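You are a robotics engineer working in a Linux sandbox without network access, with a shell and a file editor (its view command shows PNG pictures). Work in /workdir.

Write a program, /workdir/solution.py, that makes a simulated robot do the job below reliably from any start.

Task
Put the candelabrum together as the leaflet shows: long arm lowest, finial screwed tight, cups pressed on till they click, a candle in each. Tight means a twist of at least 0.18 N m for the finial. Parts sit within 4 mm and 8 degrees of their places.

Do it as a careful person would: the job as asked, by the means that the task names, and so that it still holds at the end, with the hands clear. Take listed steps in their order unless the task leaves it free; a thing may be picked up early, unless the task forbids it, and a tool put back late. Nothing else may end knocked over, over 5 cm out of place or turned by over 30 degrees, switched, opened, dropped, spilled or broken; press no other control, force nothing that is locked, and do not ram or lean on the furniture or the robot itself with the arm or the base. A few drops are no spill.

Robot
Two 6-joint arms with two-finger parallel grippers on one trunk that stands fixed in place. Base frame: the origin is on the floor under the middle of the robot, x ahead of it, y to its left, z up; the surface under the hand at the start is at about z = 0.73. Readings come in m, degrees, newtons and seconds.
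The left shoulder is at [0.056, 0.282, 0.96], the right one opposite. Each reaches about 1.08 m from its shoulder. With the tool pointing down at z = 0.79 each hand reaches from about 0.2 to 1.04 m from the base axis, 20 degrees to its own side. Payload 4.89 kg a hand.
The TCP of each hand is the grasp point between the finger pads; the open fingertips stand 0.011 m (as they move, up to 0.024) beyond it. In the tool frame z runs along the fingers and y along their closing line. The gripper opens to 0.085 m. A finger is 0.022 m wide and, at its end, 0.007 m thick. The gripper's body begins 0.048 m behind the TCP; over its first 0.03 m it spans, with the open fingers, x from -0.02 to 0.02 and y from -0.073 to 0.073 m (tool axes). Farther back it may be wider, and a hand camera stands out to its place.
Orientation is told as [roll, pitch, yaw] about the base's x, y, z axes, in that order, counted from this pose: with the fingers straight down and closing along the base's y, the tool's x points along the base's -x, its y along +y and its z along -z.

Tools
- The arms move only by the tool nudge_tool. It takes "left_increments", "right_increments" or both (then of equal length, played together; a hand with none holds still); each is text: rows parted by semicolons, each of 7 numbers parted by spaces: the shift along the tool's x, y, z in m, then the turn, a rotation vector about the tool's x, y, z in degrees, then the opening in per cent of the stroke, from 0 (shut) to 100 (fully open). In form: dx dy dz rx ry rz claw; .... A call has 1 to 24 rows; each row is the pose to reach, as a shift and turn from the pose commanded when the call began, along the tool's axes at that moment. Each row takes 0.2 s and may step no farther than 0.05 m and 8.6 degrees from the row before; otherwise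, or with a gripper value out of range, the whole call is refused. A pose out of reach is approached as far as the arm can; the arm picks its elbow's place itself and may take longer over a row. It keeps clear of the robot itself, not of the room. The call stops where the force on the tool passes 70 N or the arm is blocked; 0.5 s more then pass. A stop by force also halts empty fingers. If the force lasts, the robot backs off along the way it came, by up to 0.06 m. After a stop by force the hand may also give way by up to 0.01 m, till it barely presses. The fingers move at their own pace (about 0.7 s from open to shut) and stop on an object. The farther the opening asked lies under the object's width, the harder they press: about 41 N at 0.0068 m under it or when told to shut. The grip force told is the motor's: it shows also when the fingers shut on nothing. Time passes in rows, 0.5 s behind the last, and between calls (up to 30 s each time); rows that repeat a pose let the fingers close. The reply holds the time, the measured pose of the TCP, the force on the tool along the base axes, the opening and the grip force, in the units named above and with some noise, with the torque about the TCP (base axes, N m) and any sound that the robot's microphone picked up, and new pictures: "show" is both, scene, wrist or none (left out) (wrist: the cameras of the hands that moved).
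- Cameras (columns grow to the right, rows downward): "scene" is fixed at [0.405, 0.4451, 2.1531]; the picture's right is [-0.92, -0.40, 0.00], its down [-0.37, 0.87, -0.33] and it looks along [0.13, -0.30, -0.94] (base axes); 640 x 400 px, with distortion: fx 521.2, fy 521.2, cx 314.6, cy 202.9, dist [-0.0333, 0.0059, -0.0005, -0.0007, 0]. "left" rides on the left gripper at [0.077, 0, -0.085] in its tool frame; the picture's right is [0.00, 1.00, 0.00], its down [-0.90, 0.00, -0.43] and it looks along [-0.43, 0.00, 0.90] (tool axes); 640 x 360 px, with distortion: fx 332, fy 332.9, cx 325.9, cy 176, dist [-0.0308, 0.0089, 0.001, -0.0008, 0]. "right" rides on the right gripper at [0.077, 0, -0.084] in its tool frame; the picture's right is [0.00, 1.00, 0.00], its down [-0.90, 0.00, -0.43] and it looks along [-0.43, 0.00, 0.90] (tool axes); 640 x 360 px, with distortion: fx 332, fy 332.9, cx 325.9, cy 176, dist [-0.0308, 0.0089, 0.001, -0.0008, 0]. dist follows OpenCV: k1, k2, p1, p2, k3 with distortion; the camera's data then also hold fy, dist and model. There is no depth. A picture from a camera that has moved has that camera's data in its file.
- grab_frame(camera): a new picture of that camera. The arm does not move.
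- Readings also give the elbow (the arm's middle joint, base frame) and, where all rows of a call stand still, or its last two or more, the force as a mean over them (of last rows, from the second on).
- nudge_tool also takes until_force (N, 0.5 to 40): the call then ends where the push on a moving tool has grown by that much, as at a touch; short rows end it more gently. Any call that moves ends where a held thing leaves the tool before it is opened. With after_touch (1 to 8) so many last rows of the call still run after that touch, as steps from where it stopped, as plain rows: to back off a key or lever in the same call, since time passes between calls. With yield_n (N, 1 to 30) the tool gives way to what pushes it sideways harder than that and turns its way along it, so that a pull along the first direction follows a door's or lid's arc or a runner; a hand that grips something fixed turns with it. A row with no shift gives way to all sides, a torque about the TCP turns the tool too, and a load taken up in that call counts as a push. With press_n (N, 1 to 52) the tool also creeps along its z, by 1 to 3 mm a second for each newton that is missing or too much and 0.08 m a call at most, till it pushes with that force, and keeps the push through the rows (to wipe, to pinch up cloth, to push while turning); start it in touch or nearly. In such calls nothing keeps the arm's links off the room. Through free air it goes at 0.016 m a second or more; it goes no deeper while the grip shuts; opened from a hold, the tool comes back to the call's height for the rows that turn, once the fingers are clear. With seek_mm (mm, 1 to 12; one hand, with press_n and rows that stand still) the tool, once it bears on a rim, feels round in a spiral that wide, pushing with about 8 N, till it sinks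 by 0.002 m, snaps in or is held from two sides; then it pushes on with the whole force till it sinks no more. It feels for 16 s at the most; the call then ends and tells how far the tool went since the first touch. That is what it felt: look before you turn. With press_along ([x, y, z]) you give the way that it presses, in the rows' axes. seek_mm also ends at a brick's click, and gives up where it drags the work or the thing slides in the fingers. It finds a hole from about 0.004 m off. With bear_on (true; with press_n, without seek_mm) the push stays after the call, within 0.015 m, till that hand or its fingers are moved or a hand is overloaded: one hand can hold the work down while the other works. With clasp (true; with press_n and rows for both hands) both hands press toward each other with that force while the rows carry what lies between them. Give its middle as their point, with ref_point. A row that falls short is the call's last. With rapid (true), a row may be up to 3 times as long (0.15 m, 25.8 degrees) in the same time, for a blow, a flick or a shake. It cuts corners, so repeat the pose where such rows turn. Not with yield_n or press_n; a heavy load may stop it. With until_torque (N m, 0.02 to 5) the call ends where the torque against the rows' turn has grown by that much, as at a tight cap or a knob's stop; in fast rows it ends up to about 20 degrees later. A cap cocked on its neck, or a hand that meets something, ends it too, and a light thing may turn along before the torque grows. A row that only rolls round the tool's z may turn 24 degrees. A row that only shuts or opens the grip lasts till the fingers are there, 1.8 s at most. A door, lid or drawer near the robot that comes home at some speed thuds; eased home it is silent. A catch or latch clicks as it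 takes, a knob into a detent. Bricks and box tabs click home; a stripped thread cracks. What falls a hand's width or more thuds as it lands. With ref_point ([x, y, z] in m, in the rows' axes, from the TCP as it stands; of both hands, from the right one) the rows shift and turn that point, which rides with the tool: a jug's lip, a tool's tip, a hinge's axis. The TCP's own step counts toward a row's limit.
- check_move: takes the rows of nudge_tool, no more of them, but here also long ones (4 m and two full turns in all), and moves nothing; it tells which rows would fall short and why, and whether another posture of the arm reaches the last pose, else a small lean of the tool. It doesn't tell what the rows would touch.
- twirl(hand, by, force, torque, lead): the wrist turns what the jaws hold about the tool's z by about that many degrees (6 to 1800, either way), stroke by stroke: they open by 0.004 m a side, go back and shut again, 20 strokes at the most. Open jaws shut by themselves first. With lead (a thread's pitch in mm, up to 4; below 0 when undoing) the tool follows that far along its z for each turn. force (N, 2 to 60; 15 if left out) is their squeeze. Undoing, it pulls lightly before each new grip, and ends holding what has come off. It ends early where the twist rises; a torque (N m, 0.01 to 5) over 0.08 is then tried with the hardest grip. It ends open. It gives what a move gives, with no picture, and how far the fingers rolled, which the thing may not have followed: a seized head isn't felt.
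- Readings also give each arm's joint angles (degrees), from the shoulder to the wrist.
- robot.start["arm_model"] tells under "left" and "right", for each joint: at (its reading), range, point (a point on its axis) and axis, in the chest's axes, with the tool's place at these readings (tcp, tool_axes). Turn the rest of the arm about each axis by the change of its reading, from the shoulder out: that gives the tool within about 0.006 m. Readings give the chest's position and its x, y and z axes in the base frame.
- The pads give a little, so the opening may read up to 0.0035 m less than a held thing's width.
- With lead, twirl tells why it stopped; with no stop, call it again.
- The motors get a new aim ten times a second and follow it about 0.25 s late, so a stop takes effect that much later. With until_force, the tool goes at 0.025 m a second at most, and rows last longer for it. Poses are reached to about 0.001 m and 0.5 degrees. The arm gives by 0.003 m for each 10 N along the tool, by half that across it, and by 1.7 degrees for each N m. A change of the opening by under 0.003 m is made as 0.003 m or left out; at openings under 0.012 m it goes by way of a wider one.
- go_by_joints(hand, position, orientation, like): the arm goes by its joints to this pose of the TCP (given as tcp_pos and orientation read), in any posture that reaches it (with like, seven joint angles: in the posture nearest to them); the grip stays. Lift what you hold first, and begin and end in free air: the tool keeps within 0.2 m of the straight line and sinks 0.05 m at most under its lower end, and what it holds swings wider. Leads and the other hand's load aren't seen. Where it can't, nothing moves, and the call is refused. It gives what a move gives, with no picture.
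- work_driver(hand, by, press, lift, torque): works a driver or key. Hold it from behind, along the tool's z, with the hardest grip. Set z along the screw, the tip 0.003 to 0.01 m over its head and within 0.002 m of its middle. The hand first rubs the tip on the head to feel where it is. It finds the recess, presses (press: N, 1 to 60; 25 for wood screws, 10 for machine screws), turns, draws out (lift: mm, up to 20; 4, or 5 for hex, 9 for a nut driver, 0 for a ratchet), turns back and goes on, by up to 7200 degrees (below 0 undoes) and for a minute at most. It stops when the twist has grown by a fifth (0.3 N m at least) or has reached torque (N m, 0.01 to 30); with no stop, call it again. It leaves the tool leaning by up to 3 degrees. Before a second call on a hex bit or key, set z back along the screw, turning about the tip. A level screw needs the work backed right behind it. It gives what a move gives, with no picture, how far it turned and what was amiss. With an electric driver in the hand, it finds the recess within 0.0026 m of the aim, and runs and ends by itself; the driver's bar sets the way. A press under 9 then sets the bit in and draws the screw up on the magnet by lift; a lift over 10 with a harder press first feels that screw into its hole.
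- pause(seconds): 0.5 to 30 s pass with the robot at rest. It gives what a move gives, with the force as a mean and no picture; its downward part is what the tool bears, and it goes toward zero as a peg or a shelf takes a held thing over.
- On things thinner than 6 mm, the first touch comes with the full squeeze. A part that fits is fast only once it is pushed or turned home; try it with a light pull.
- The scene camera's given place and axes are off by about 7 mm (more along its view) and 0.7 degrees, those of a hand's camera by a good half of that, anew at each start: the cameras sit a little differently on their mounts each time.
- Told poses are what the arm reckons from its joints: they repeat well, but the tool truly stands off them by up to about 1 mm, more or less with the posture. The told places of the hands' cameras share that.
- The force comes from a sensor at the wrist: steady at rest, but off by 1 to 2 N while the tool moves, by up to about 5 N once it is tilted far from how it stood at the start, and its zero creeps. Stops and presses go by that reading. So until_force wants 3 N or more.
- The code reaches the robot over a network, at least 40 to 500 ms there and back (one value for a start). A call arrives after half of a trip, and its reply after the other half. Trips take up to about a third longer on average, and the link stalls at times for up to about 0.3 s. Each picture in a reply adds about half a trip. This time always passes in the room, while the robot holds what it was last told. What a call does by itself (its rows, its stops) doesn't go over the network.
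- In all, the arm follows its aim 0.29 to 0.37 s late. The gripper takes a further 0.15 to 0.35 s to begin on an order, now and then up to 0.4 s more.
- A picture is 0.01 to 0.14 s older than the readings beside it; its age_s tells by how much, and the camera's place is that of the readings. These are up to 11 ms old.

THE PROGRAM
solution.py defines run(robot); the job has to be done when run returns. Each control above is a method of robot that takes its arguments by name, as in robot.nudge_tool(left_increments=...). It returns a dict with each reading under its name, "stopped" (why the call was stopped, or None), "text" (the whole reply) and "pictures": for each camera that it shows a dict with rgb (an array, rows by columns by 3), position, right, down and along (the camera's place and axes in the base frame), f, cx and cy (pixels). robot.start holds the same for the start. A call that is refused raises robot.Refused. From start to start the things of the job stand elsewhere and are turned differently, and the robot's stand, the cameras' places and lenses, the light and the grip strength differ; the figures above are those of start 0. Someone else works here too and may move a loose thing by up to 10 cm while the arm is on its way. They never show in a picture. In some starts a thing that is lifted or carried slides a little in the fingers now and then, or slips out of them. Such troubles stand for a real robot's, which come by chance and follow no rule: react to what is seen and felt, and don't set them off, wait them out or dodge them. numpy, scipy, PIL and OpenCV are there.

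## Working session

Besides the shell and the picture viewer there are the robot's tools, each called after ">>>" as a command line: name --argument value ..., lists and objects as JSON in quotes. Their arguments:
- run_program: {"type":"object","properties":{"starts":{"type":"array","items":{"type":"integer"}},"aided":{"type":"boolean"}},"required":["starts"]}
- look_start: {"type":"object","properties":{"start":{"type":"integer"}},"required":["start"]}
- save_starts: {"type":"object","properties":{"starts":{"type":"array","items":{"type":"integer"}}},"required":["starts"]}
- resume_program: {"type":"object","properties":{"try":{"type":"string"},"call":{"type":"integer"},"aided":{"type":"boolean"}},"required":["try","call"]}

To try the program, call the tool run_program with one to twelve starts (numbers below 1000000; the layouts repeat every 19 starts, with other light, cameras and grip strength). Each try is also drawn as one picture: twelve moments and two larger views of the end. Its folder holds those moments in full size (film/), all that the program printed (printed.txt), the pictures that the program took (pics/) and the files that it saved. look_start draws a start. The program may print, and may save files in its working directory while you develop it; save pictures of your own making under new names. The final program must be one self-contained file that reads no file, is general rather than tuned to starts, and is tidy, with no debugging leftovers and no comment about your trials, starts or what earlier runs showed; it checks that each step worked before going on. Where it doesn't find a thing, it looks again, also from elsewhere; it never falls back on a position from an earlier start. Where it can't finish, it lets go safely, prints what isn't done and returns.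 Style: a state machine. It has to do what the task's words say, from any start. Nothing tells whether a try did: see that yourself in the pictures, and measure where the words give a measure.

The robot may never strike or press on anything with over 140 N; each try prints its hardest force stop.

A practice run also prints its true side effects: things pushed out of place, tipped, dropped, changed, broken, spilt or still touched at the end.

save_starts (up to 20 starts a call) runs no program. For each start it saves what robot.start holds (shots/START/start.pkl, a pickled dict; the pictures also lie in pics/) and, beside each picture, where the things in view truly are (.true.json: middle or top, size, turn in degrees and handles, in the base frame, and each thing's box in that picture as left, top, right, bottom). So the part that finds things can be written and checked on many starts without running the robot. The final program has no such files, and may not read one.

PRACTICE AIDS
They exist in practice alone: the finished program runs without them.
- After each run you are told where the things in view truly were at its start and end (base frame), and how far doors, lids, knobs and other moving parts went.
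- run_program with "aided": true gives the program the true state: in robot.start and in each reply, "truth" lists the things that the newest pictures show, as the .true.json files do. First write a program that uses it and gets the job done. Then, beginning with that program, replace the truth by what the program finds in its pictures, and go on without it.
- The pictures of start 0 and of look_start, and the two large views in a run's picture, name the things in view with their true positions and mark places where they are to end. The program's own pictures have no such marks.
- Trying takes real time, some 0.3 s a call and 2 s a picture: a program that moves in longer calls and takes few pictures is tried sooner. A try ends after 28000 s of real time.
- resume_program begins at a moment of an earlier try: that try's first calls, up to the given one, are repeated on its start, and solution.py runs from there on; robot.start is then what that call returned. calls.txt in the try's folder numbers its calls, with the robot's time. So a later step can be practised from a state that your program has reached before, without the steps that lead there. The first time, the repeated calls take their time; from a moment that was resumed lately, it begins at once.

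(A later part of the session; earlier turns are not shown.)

View /workdir/v/t18.png

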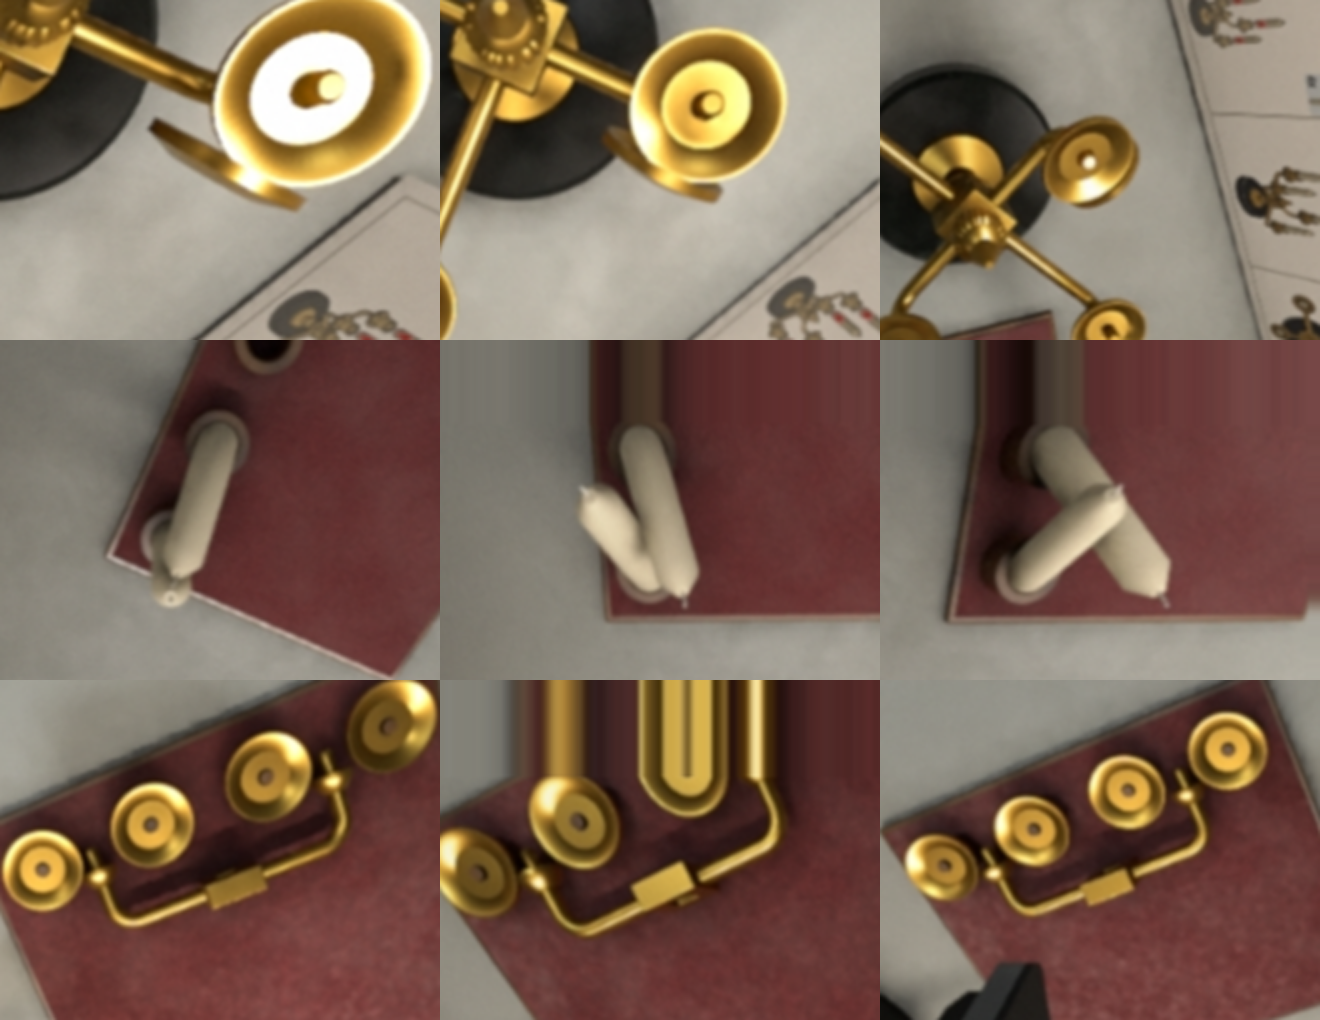

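```bash
cd /workdir && sed -n '1,/^class TopView/p' dev/p4_fit.py; cat dev/p2_view.py
```

```text
# ---------------------------------------------------------------- finding and measuring parts

SEEN = 0.46


def contours(things, views, around=()):
    solids = [(piece, thing.pose) for thing in (*things, *around) for piece in thing.kind.pieces]
    own = sum(len(thing.kind.pieces) for thing in things)
    found = (Contour(*solids[k], view, solids[:k] + solids[k + 1:]) for view in views for k in range(own))
    return [contour for contour in found if len(contour.points)]


def agreement(things, views, around=()):
    """The share of the things' outline, as far as it is in view, that lies on an edge of the pictures."""
    good = total = 0.0
    for contour in contours(things, views, around):
        limit = max(1.2, 0.6 * MM * contour.scale)
        offsets, trust = contour.measure(2 * limit)
        weight = np.where(contour.outline, 1.0, contour.shape.detail)
        good += weight @ (ramp(trust, 0.05, 0.25) * np.exp(-0.5 * (offsets / limit) ** 2))
        total += weight.sum()
    return good / (total + 4)


def fit(things, views, give, spans, around=(), axes=np.eye(3), focus=None, camera=None):
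    """Moves the things, as one body, till their edges lie on those of the pictures.

    give is how far they may be off along and about the axes (mm, degrees), spans how far edges are
    sought in each round (mm). Edges near the focus count most. A camera's mount is fitted along with them."""
    mount_give = (4, 4, 4, 1, 1, 1) if camera else (1e-6,) * 6
    spread = np.r_[give, mount_give] * np.tile(np.repeat([MM, math.radians(1)], 3), 2)
    moved = np.zeros(12)
    for span in spans:
        pivot = things[0].middle if focus is None else focus
        seen = contours(things, views, around)
        pads = [Contour(pad_shape(v.opening / MM), v.tool, v, on_fingers=True) for v in views if camera]
        rows = []
        for contour in seen + pads:
            reach = max(1.5, span * MM * contour.scale)
            offsets, trust = contour.measure(reach)
            g, q = contour.sensitivity()
            pull = g @ contour.view.pose.R.T * (contour not in pads)
            if focus is not None:
                trust = trust / (1 + ((contour.points - focus) ** 2).sum(1) / (50 * MM) ** 2)
            rows.append(np.c_[pull @ axes, np.cross(contour.points - pivot, pull) @ axes, -g, -np.cross(q, g),
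                              offsets, trust, np.full(len(g), reach)])
        if not rows:
            break
        table = np.vstack(rows)
        J, (offsets, trust, reach) = table[:, :12] * spread, table[:, 12:].T
        step = np.zeros(12)
        for share in (1, 0.5, 0.3, 0.3):
            weight = 0.3 * trust / (1 + ((offsets - J @ step) / (share * reach)) ** 2) / (0.3 * reach)
            step = np.linalg.solve(J.T @ (J * weight[:, None]) + np.eye(12), J.T @ (weight * offsets) - moved)
        moved += step
        step *= spread
        R = cv2.Rodrigues(axes @ step[3:6])[0]
        for thing in things:
            thing.pose = thing.pose.turned(R, pivot).shifted(axes @ step[:3])
        if camera:
            camera.mount = camera.mount.stepped(step[6:])


class TopView:


# ---------------------------------------------------------------- pictures

def ramp(values, low, high):
    return np.clip((values - low) / (high - low), 0, 1).astype(np.float32)


def sample(image, pixels):
    """Bilinear samples of an image at an array of (column, row) pairs."""
    pixels = np.asarray(pixels, np.float32)
    count = pixels.size // 2
    width = 256 + count // 16384
    grid = np.zeros((count // width + 1, width, 2), np.float32)
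    grid.reshape(-1, 2)[:count] = pixels.reshape(-1, 2)
    out = cv2.remap(image, grid, None, cv2.INTER_LINEAR, borderMode=cv2.BORDER_REPLICATE)
    return out.reshape((-1,) + image.shape[2:])[:count].reshape(pixels.shape[:-1] + image.shape[2:])


class Camera:
    """A hand's camera. Its mount is the correction to the place that the robot tells."""

    def __init__(self):
        self.mount = Pose()
        self.calibrated = False


class View:
    """One undistorted picture of a hand's camera, with the tool's pose and opening at the time."""

    def __init__(self, picture, camera, tool, opening):
        self.camera, self.tool, self.opening = camera, tool, opening
        u, _, vt = np.linalg.svd(np.column_stack([picture[k] for k in ("right", "down", "along")]))
        self.told = Pose(u @ vt, picture["position"])
        self.K = np.array([[picture["f"], 0, picture["cx"]],
                           [0, picture.get("fy", picture["f"]), picture["cy"]], [0, 0, 1.0]])
        raw = np.asarray(picture["rgb"], np.float32)
        self.size = raw.shape[1::-1]
        lens = np.array(picture.get("dist", np.zeros(5)), float)
        grid = cv2.initUndistortRectifyMap(self.K, lens, None, self.K, self.size, cv2.CV_32FC1)
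        straight = cv2.remap(raw, *grid, cv2.INTER_CUBIC, borderMode=cv2.BORDER_REPLICATE)
        self.rgb = cv2.GaussianBlur(straight, (0, 0), 0.6)
        self.maps = {name: np.round(255 * like).astype(np.uint8) for name, like in self.materials().items()}
        self.least_drop = 0.0
        self.mask_fingers()

    @property
    def pose(self):
        return self.told @ self.camera.mount

    def mask_fingers(self):
        """Marks where the picture shows the room: neither the fingers nor the border."""
        fingers = np.zeros(self.size[::-1], np.uint8)
        for corners in gripper_shape(round(self.opening / MM)).corners[:10]:
            outline = cv2.convexHull(np.round(self.project(self.tool(corners))).astype(np.int32))
            cv2.fillConvexPoly(fingers, outline, 1)
        margin = 5 if self.camera.calibrated else 45
        self.free = 1 - cv2.dilate(fingers, np.ones((margin, margin), np.uint8)).astype(np.float32)
        self.free[[0, 1, -2, -1]] = self.free[:, [0, 1, -2, -1]] = 0

    def mask_load(self, thing):
        """Marks the part in the fingers as hiding the room."""
        points = thing.cloud
        radii = 4 * MM * self.K[0, 0] / np.linalg.norm(points - self.pose.p, axis=1)
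        for (u, v), radius in zip(self.project(points), radii):
            cv2.circle(self.free, (round(u), round(v)), round(radius), 0, -1)

    def materials(self):
        """Maps from 0 to 1 of how much each pixel looks like each material."""
        some = self.rgb.reshape(-1, 3)[::11]
        top, low = some.max(1), some.min(1)
        grey = some[(top > 50) & (top < 230) & (top - low < 0.3 * top)]
        if len(grey) < 50:
            grey = np.full((1, 3), 120.0)
        white = np.median(grey / grey[:, 1:2], axis=0)
        r, g, b = cv2.split((self.rgb / white).astype(np.float32))
        yellow, red = (g - b) / (g + b + 8), (r - g) / (r + g + 8)
        light = g / float(np.median(grey[:, 1]))
        glare = ramp(self.rgb[..., :2].min(2), 215, 245)
        soft = cv2.GaussianBlur(yellow, (0, 0), 0.8)
        brass = np.maximum(ramp(yellow, 0.10, 0.36) * ramp(yellow - red, -0.05, 0.1), glare)
        table = ramp(-np.abs(soft), -0.08, -0.05) * ramp(-np.abs(red), -0.09, -0.06) * ramp(light, 0.35, 0.5)
        plain = table * (cv2.dilate(brass, np.ones((21, 21), np.uint8)) < 0.5)
        lit, share = (cv2.blur(layer, (91, 91)) for layer in (plain * light, plain))
        shine = ramp(light * (share + 0.02) / (lit + 0.02), 1.2, 1.45)
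        return {"brass": brass, "table": table, "brass or shine": np.maximum(brass, shine),
                "black": 1 - ramp(light, 0.25, 0.85),
                "wax": ramp(soft * np.clip(light, 1, 1.6), 0.022, 0.062) * ramp(-soft, -0.26, -0.17)
                * ramp(-red, -0.15, -0.08) * ramp(light, 0.3, 0.5),
                "felt": ramp(red - yellow, 0.08, 0.16)}

    def project(self, points):
        q = self.pose.inverse()(points)
        xy = np.clip(q[..., :2] / np.maximum(q[..., 2:], 1e-3), -3, 3)
        return xy * self.K.diagonal()[:2] + self.K[:2, 2]

    def rays(self, pixels):
        xy = (np.asarray(pixels, float) - self.K[:2, 2]) / self.K.diagonal()[:2]
        d = np.concatenate([xy, np.ones(xy.shape[:-1] + (1,))], -1) @ self.pose.R.T
        return d / np.linalg.norm(d, axis=-1, keepdims=True)

    def likeness(self, material, pixels):
        return sample(self.maps[material], pixels) / 255

    def shows(self, pixels):
        return sample(self.free, pixels) > 0.99


class Contour:
    """The edge points of a shape that a view shows, with their pixels and outward normals."""

    def __init__(self, shape, pose, view, others=(), on_fingers=False):
        self.shape, self.view = shape, view
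        eye = view.pose.p
        self.scale = view.K[0, 0] / norm(eye - pose((shape.low + shape.high) / 2))
        stride = max(1, round(2.5 / (self.scale * shape.spacing)))
        points, across, outline = shape.seen_from(pose.inverse()(eye), stride)
        points, across = pose(points), across @ pose.R.T
        pixels = view.project(points)
        keep = view.shows(pixels) | on_fingers
        depth = np.linalg.norm(points - eye, axis=1)
        beside = points + across * MM - eye
        beside /= np.linalg.norm(beside, axis=1, keepdims=True)
        for other, place in others:
            line = place((other.low + other.high) / 2) - eye
            near = keep & (np.linalg.norm(np.cross(beside, line), axis=1) < norm(other.high - other.low) / 2)
            if near.any():
                hit = other.entry(place.inverse()(eye), beside[near] @ place.R)
                keep[near] &= hit > depth[near] - 3 * MM
                outline[near] &= np.isinf(hit) | (other.colour != shape.colour)
        self.points, self.pixels, self.outline = points[keep], pixels[keep], outline[keep]
        normals = view.project(self.points + across[keep] * 1e-4) - self.pixels
        self.normals = normals / (np.linalg.norm(normals, axis=1, keepdims=True) + 1e-12)

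    def measure(self, span, view=None):
        """How far along each normal the picture's edge lies (pixels), and how much to trust it."""
        view = view or self.view
        steps = np.arange(-round(2 * span) - 5, round(2 * span) + 6) / 2
        line = self.pixels[:, None] + steps[:, None] * self.normals[:, None]
        rgb = sample(view.rgb, line)
        slope = np.linalg.norm(rgb[:, 6:-4] - rgb[:, 4:-6], axis=2)
        like = view.likeness(self.shape.colour.replace("brass", "brass or shine"), line)
        drop = np.clip((like[:, 2:-8] - like[:, 10:] + like[:, :-10] - like[:, 9:-1]) / 2, view.least_drop, 1)
        strength = slope / (slope + 12) * np.where(self.outline[:, None], drop, 0.4)
        offsets = steps[5:-5]
        strength[:, [0, -1]] = 0
        strength[:, 1:-1] *= (slope[:, 1:-1] >= slope[:, :-2]) & (slope[:, 1:-1] > slope[:, 2:])
        best = np.clip((strength * np.exp(-0.5 * (offsets / span) ** 2)).argmax(1), 1, len(offsets) - 2)
        rows = np.arange(len(best))
        a, b, c = (slope[rows, best + k] for k in (-1, 0, 1))
        found = offsets[best] + np.clip(0.25 * (c - a) / np.maximum(2 * b - a - c, 1e-6), -0.25, 0.25)
        return found, np.where(strength[rows, best] > 0.08, strength[rows, best], 0)

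    def sensitivity(self):
        """How each offset changes with a shift of its point, in the camera's axes; and the points there."""
        q = self.view.pose.inverse()(self.points)
        g = self.normals * self.view.K.diagonal()[:2] / q[:, 2:]
        return np.c_[g, -(g * q[:, :2]).sum(1) / q[:, 2]], q
```

```bash
cd /workdir && ls && cat build.sh && wc -l dev/p*.py && cat dev/p4_fit.py
```

```text
__pycache__
a1.py
a2.py
a3.py
a4.py
a5.py
a6.py
build.sh
cal4.pkl
crop.py
dev
ed.py
ev_det.py
ev_held.py
ev_held2.py
mkresume.py
mont.py
mounts.pkl
old
out.sh
pics
run_held.sh
runs
shots
solution.py
st_load.py
start0
sum_held.py
summ.sh
t1.py
t10.py
t11.py
t12.py
t13.py
t14.py
t15.py
t16.py
t17.py
t18.py
t19.py
t2.py
t20.py
t21.py
t3.py
t4.py
t5.py
t6.py
t7.py
t8.py
t9.py
v
vt.py
#!/bin/bash
cd /workdir; if [ "$1" = final ]; then cat dev/p[1-7]_*.py > solution.py; else cat dev/p[1-7]_*.py dev/dbg.py > solution.py; fi; python3 -m py_compile solution.py && wc -l solution.py
   277 dev/p1_geom.py
   158 dev/p2_view.py
   171 dev/p3_parts.py
   263 dev/p4_fit.py
   242 dev/p5_hand.py
   469 dev/p6_plan.py
   536 dev/p7_job.py
  2116 total


# ---------------------------------------------------------------- finding and measuring parts

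SEEN = 0.46


def contours(things, views, around=()):
    solids = [(piece, thing.pose) for thing in (*things, *around) for piece in thing.kind.pieces]
    own = sum(len(thing.kind.pieces) for thing in things)
    found = (Contour(*solids[k], view, solids[:k] + solids[k + 1:]) for view in views for k in range(own))
    return [contour for contour in found if len(contour.points)]


def agreement(things, views, around=()):
    """The share of the things' outline, as far as it is in view, that lies on an edge of the pictures."""
    good = total = 0.0
    for contour in contours(things, views, around):
        limit = max(1.2, 0.6 * MM * contour.scale)
        offsets, trust = contour.measure(2 * limit)
        weight = np.where(contour.outline, 1.0, contour.shape.detail)
        good += weight @ (ramp(trust, 0.05, 0.25) * np.exp(-0.5 * (offsets / limit) ** 2))
        total += weight.sum()
    return good / (total + 4)


def fit(things, views, give, spans, around=(), axes=np.eye(3), focus=None, camera=None):
    """Moves the things, as one body, till their edges lie on those of the pictures.

    give is how far they may be off along and about the axes (mm, degrees), spans how far edges are
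    sought in each round (mm). Edges near the focus count most. A camera's mount is fitted along with them."""
    mount_give = (4, 4, 4, 1, 1, 1) if camera else (1e-6,) * 6
    spread = np.r_[give, mount_give] * np.tile(np.repeat([MM, math.radians(1)], 3), 2)
    moved = np.zeros(12)
    for span in spans:
        pivot = things[0].middle if focus is None else focus
        seen = contours(things, views, around)
        pads = [Contour(pad_shape(v.opening / MM), v.tool, v, on_fingers=True) for v in views if camera]
        rows = []
        for contour in seen + pads:
            reach = max(1.5, span * MM * contour.scale)
            offsets, trust = contour.measure(reach)
            g, q = contour.sensitivity()
            pull = g @ contour.view.pose.R.T * (contour not in pads)
            if focus is not None:
                trust = trust / (1 + ((contour.points - focus) ** 2).sum(1) / (50 * MM) ** 2)
            rows.append(np.c_[pull @ axes, np.cross(contour.points - pivot, pull) @ axes, -g, -np.cross(q, g),
                              offsets, trust, np.full(len(g), reach)])
        if not rows:
            break
        table = np.vstack(rows)
        J, (offsets, trust, reach) = table[:, :12] * spread, table[:, 12:].T
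        step = np.zeros(12)
        for share in (1, 0.5, 0.3, 0.3):
            weight = 0.3 * trust / (1 + ((offsets - J @ step) / (share * reach)) ** 2) / (0.3 * reach)
            step = np.linalg.solve(J.T @ (J * weight[:, None]) + np.eye(12), J.T @ (weight * offsets) - moved)
        moved += step
        step *= spread
        R = cv2.Rodrigues(axes @ step[3:6])[0]
        for thing in things:
            thing.pose = thing.pose.turned(R, pivot).shifted(axes @ step[:3])
        if camera:
            camera.mount = camera.mount.stepped(step[6:])


class TopView:
    """Level slices through a region. Each cell tells how much it looks like a material in the views."""

    CELL, LAYER = 2 * MM, 4 * MM

    def __init__(self, views, centre, half_size):
        self.views, self.low = views, np.array(centre[:2]) - half_size
        self.size = tuple(np.ceil(2 * np.array(half_size) / self.CELL).astype(int))
        pixels = [lattice(np.arange(view.size[1]), np.arange(view.size[0]))[:, ::-1] for view in views]
        self.weights = [(np.maximum(-view.rays(px)[:, 2], 0) ** 3).reshape(view.free.shape).astype(np.float32)
                        * view.free for view, px in zip(views, pixels)]
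        self.slices = {}

    def slice(self, material, layer):
        if (material, layer) not in self.slices:
            total = np.zeros((*self.size[::-1], 2), np.float32)
            for view, weight in zip(self.views, self.weights):
                origin = np.r_[self.low, layer * self.LAYER] - view.pose.p
                warp = view.K @ view.pose.R.T @ np.column_stack([self.CELL * EX, self.CELL * EY, origin])
                total += cv2.warpPerspective(cv2.merge([view.maps[material] * weight, weight]), warp, self.size,
                                             flags=cv2.INTER_LINEAR | cv2.WARP_INVERSE_MAP)
            self.slices[material, layer] = total[..., 0] / (total[..., 1] + 0.02) / 255
        return self.slices[material, layer]

    def mean(self, material, places, probes):
        """The mean, for each place (x, y), over the probes (shift in x and y, height)."""
        total = np.zeros(len(places))
        layers = np.round(probes[:, 2] / self.LAYER).astype(int)
        for layer in set(layers):
            cells = (places[:, None] + probes[layers == layer, :2] - self.low) / self.CELL
            total += sample(self.slice(material, layer), cells).sum(1)
        return total / len(probes)

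    def ring_means(self, material, height, inner, outer):
        """The mean over a level ring of these radii (mm) round each cell."""
        steps = np.arange(-outer, outer + 1, self.CELL / MM)
        radii = np.hypot(*np.meshgrid(steps, steps))
        ring = ((inner <= radii) & (radii <= outer)).astype(np.float32)
        return cv2.filter2D(self.slice(material, round(height / self.LAYER)), -1, ring / ring.sum())

    def foot(self, table):
        """Where a brass stem stands on a black disc with lighter ground all round; or None."""
        disc = (self.ring_means("black", table + 0.024, 36, 58) - self.ring_means("felt", table + 0.008, 36, 58)
                - self.ring_means("black", table + 0.012, 76, 90))
        scores = np.minimum(2 * disc, self.ring_means("brass", table + 0.032, 0, 26)) + disc
        cell = np.array(np.unravel_index(scores.argmax(), scores.shape))[::-1]
        place = Pose(p=np.r_[self.low + cell * self.CELL, table])
        return Thing(FOOT, place, scores.max()) if scores.max() > 0.6 else None

    def matches(self, kind, tilt, step, floor):
        """Likely poses of a part that rests so on this floor, with their scores, best first."""
        shape, rest = kind.pieces[0], turn(EY, tilt)
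        middle = rest @ kind.middle
        lift = EZ * (floor - (kind.hull @ rest.T)[:, 2].min()) - flat(middle)
        points, across, outline = shape.seen_from(rest.T @ (middle + 10 * EZ))
        some = np.flatnonzero(outline)[::max(1, outline.sum() // 50)]
        inner, outer = ((points[some] + across[some] * by * MM) @ rest.T + lift for by in (-2.5, 3.5))
        core = inner[np.argsort(np.linalg.norm(inner[:, :2], axis=1))[:6]]
        layer = self.slice(shape.colour, round(core[:, 2].mean() / self.LAYER))
        reach = 2 * round(norm(core[0, :2]) / self.CELL) + 1
        near = cv2.blur(layer, (reach + 2, reach + 2)) > 0.25
        places = np.argwhere(near)[:, ::-1] * self.CELL + self.low
        if not len(places):
            return []
        yaws = range(0, 360, step)
        scores = np.array([self.mean(shape.colour, places, inner @ turn(EZ, yaw).T)
                           - self.mean(shape.colour, places, outer @ turn(EZ, yaw).T) for yaw in yaws])
        found = []
        while len(found) < 12 and scores.max() > 0.25:
            k, at = np.unravel_index(scores.argmax(), scores.shape)
            spin = turn(EZ, yaws[k])
            found.append(Thing(kind, Pose(spin @ rest, spin @ lift + flat(places[at])), scores[k, at]))
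            alike = np.abs(wrap(np.array(yaws) - yaws[k])) < 60
            scores[np.ix_(alike, np.linalg.norm(places - places[at], axis=1) < 0.7 * kind.radius)] = 0
        return found


def shank_heading(foot, views):
    """The heading of the square shank's faces that lays its edges best on those in the views."""
    yaws = np.arange(45, 135, 1.0)
    scores = np.zeros(len(yaws))
    for view in views:
        seen = Thing(FOOT, foot.pose)
        fit([seen], [view], (1.5, 1.5, 0.3, 0, 0, 0), (1.5, 1), focus=foot.pose([0, 0, 80 * MM]))
        for k, yaw in enumerate(yaws):
            contour = Contour(SHANK, Pose(turn(EZ, yaw), seen.pose.p), view)
            sides = [sample(view.rgb, contour.pixels + by * contour.normals) for by in (-0.8, 0.8)]
            slope = np.linalg.norm(sides[0] - sides[1], axis=1)
            scores[k] += (slope / (slope + 25)).sum() / (len(slope) + 4)
    return float(yaws[np.argmax(gaussian_filter1d(scores, 2, mode="wrap"))])


def clearest(views, thing, count):
    """The views that show most of a thing, and from nearest."""
    points = thing.pose(thing.kind.hull[::len(thing.kind.hull) // 40])
    worth = [view.shows(view.project(points)).mean() ** 2 / norm(view.pose.p - thing.middle) ** 2 for view in views]
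    return [views[k] for k in np.argsort(worth)[::-1][:count] if worth[k] > 0.15 * max(worth)]


def overlap(a, b):
    """Whether two things claim the same space."""
    if norm(a.middle - b.middle) > a.kind.radius + b.kind.radius:
        return False
    small, large = sorted((a, b), key=lambda thing: thing.kind.radius)
    return (large.kind.distance(large.pose.inverse()(small.cloud)) < MM).mean() > 0.1


def refine(thing, views, around):
    """Fits a loose part to the views that show it best and gives it its score."""
    best = clearest(views, thing, 4)
    fit([thing], best, (5, 5, 6, 8, 8, 8), (6, 4, 3, 2, 1.5, 1), around)
    thing.score = agreement([thing], best, around)


def detect(top, table, wanted, known, stock, expected=(), rise=0.0):
    """The loose parts that the views show at wanted places, apart from the known things and no more than in stock.

    They are looked for where they are expected and so much higher than they usually lie."""
    def merit(thing):
        floating = max(thing.bottom - table - rise - thing.kind.floor - BOARD_HEIGHT, 0)
        return thing.score - min(10 * floating, 0.15) + 0.04 * (thing in expected)

    candidates = list(expected)
    for kind in stock:
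        floor = table + rise + kind.floor
        guesses = [thing for tilt, step in kind.rests for thing in top.matches(kind, tilt, step, floor)]
        for thing in guesses:
            rivals = [other.score for other in guesses if norm(other.middle - thing.middle) < kind.radius]
            taken = any(overlap(thing, other) for other in known)
            if wanted(thing.middle) and thing.score > 0.55 * max(rivals) and not taken:
                candidates.append(thing)
    for thing in candidates:
        refine(thing, top.views, known)
    found = []
    for thing in sorted(candidates, key=merit, reverse=True):
        plausible = merit(thing) > SEEN and wanted(thing.middle) and thing.bottom > table - 8 * MM
        in_stock = sum(other.kind is thing.kind for other in found) < stock[thing.kind]
        if plausible and in_stock and not any(overlap(thing, other) for other in (*known, *found)):
            found.append(thing)
    return found


def raised_points(views, table):
    """Points of pattern that stand well above the table, triangulated from pairs of views."""
    sift, matcher = cv2.SIFT_create(1000, contrastThreshold=0.025), cv2.BFMatcher()
    features = []
    for view in views:
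        grey = cv2.normalize(view.rgb.mean(2), None, 0, 255, cv2.NORM_MINMAX, cv2.CV_8U)
        keys, codes = sift.detectAndCompute(grey, view.free.astype(np.uint8))
        if len(keys) > 1:
            features.append((view.pose.p, view.rays([key.pt for key in keys]), codes))
    found = [np.zeros((0, 3))]
    for (a, rays_a, codes_a), (b, rays_b, codes_b) in itertools.combinations(features, 2):
        if not 0.05 < norm(a - b) < 0.35:
            continue
        pairs = [(m.queryIdx, m.trainIdx) for m, second in matcher.knnMatch(codes_a, codes_b, k=2)
                 if m.distance < 0.85 * second.distance]
        u, v = rays_a[[i for i, _ in pairs]], rays_b[[j for _, j in pairs]]
        normal = np.cross(u, v)
        size = np.linalg.norm(normal, axis=1) + 1e-9
        depth = (np.cross(b - a, v) * normal).sum(1) / size ** 2
        points = a + u * depth[:, None]
        found.append(points[(np.abs(normal @ (b - a)) < 2 * MM * size) & (size > 0.1) & (depth > 0.12)
                            & (points[:, 2] > table + 0.02)])
    return np.vstack(found)


def leaflet_points(views, table):
    """Points all over the leaflet, which stands like a tent with its print toward the robot; or None."""
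    points = raised_points(views, table)
    if len(points) < 12:
        return None
    chosen = np.zeros(len(points), bool)
    for a, b, c in points[np.random.default_rng(0).integers(len(points), size=(600, 3))]:
        normal = unit(np.cross(b - a, c - a))
        near = np.abs((points - a) @ normal) < 3 * MM
        if 0.1 < abs(normal[2]) < 0.8 and near.sum() > chosen.sum():
            chosen = near
    if chosen.sum() < 12:
        return None
    centre = np.median(points[chosen], axis=0)
    points = points[chosen & (np.linalg.norm(points - centre, axis=1) < 0.3)]
    centre = points.mean(0)
    normal = np.linalg.svd(points - centre, full_matrices=False)[2][2]
    along, slope = unit(np.cross(normal, EZ)), flat(normal) * -normal[2] / norm(flat(normal)) ** 2
    corner = centre + (table - centre[2]) * (slope + EZ) - along * LEAFLET_WIDTH / 2
    corner += along * np.percentile((points - centre) @ along, [2, 98]).mean()
    shifts = np.arange(-0.06, 0.06, MM)
    evidence = np.zeros(len(shifts))
    for view, side in itertools.product(views, (0, LEAFLET_WIDTH)):
        line = corner + np.outer(np.arange(0.01, 0.12, 0.005), slope + EZ)
        pixels = view.project(line[:, None] + np.outer(shifts + side, along))
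        light = np.log(sample(view.rgb, pixels).mean(2) + 10)
        evidence += (np.minimum(np.abs(np.gradient(light, axis=1)), 0.04) * view.shows(pixels)).sum(0)
    corner += along * shifts[np.argmax(gaussian_filter1d(evidence, 2))]
    s, h = lattice(np.linspace(0, LEAFLET_WIDTH, 43), np.arange(0, LEAFLET_HEIGHT, 0.01)).T
    base = corner + np.outer(s, along) + np.outer(h, EZ)
    return np.vstack([base + np.outer(h, slope), base + np.outer(2 * LEAFLET_HEIGHT - h, slope)])
```

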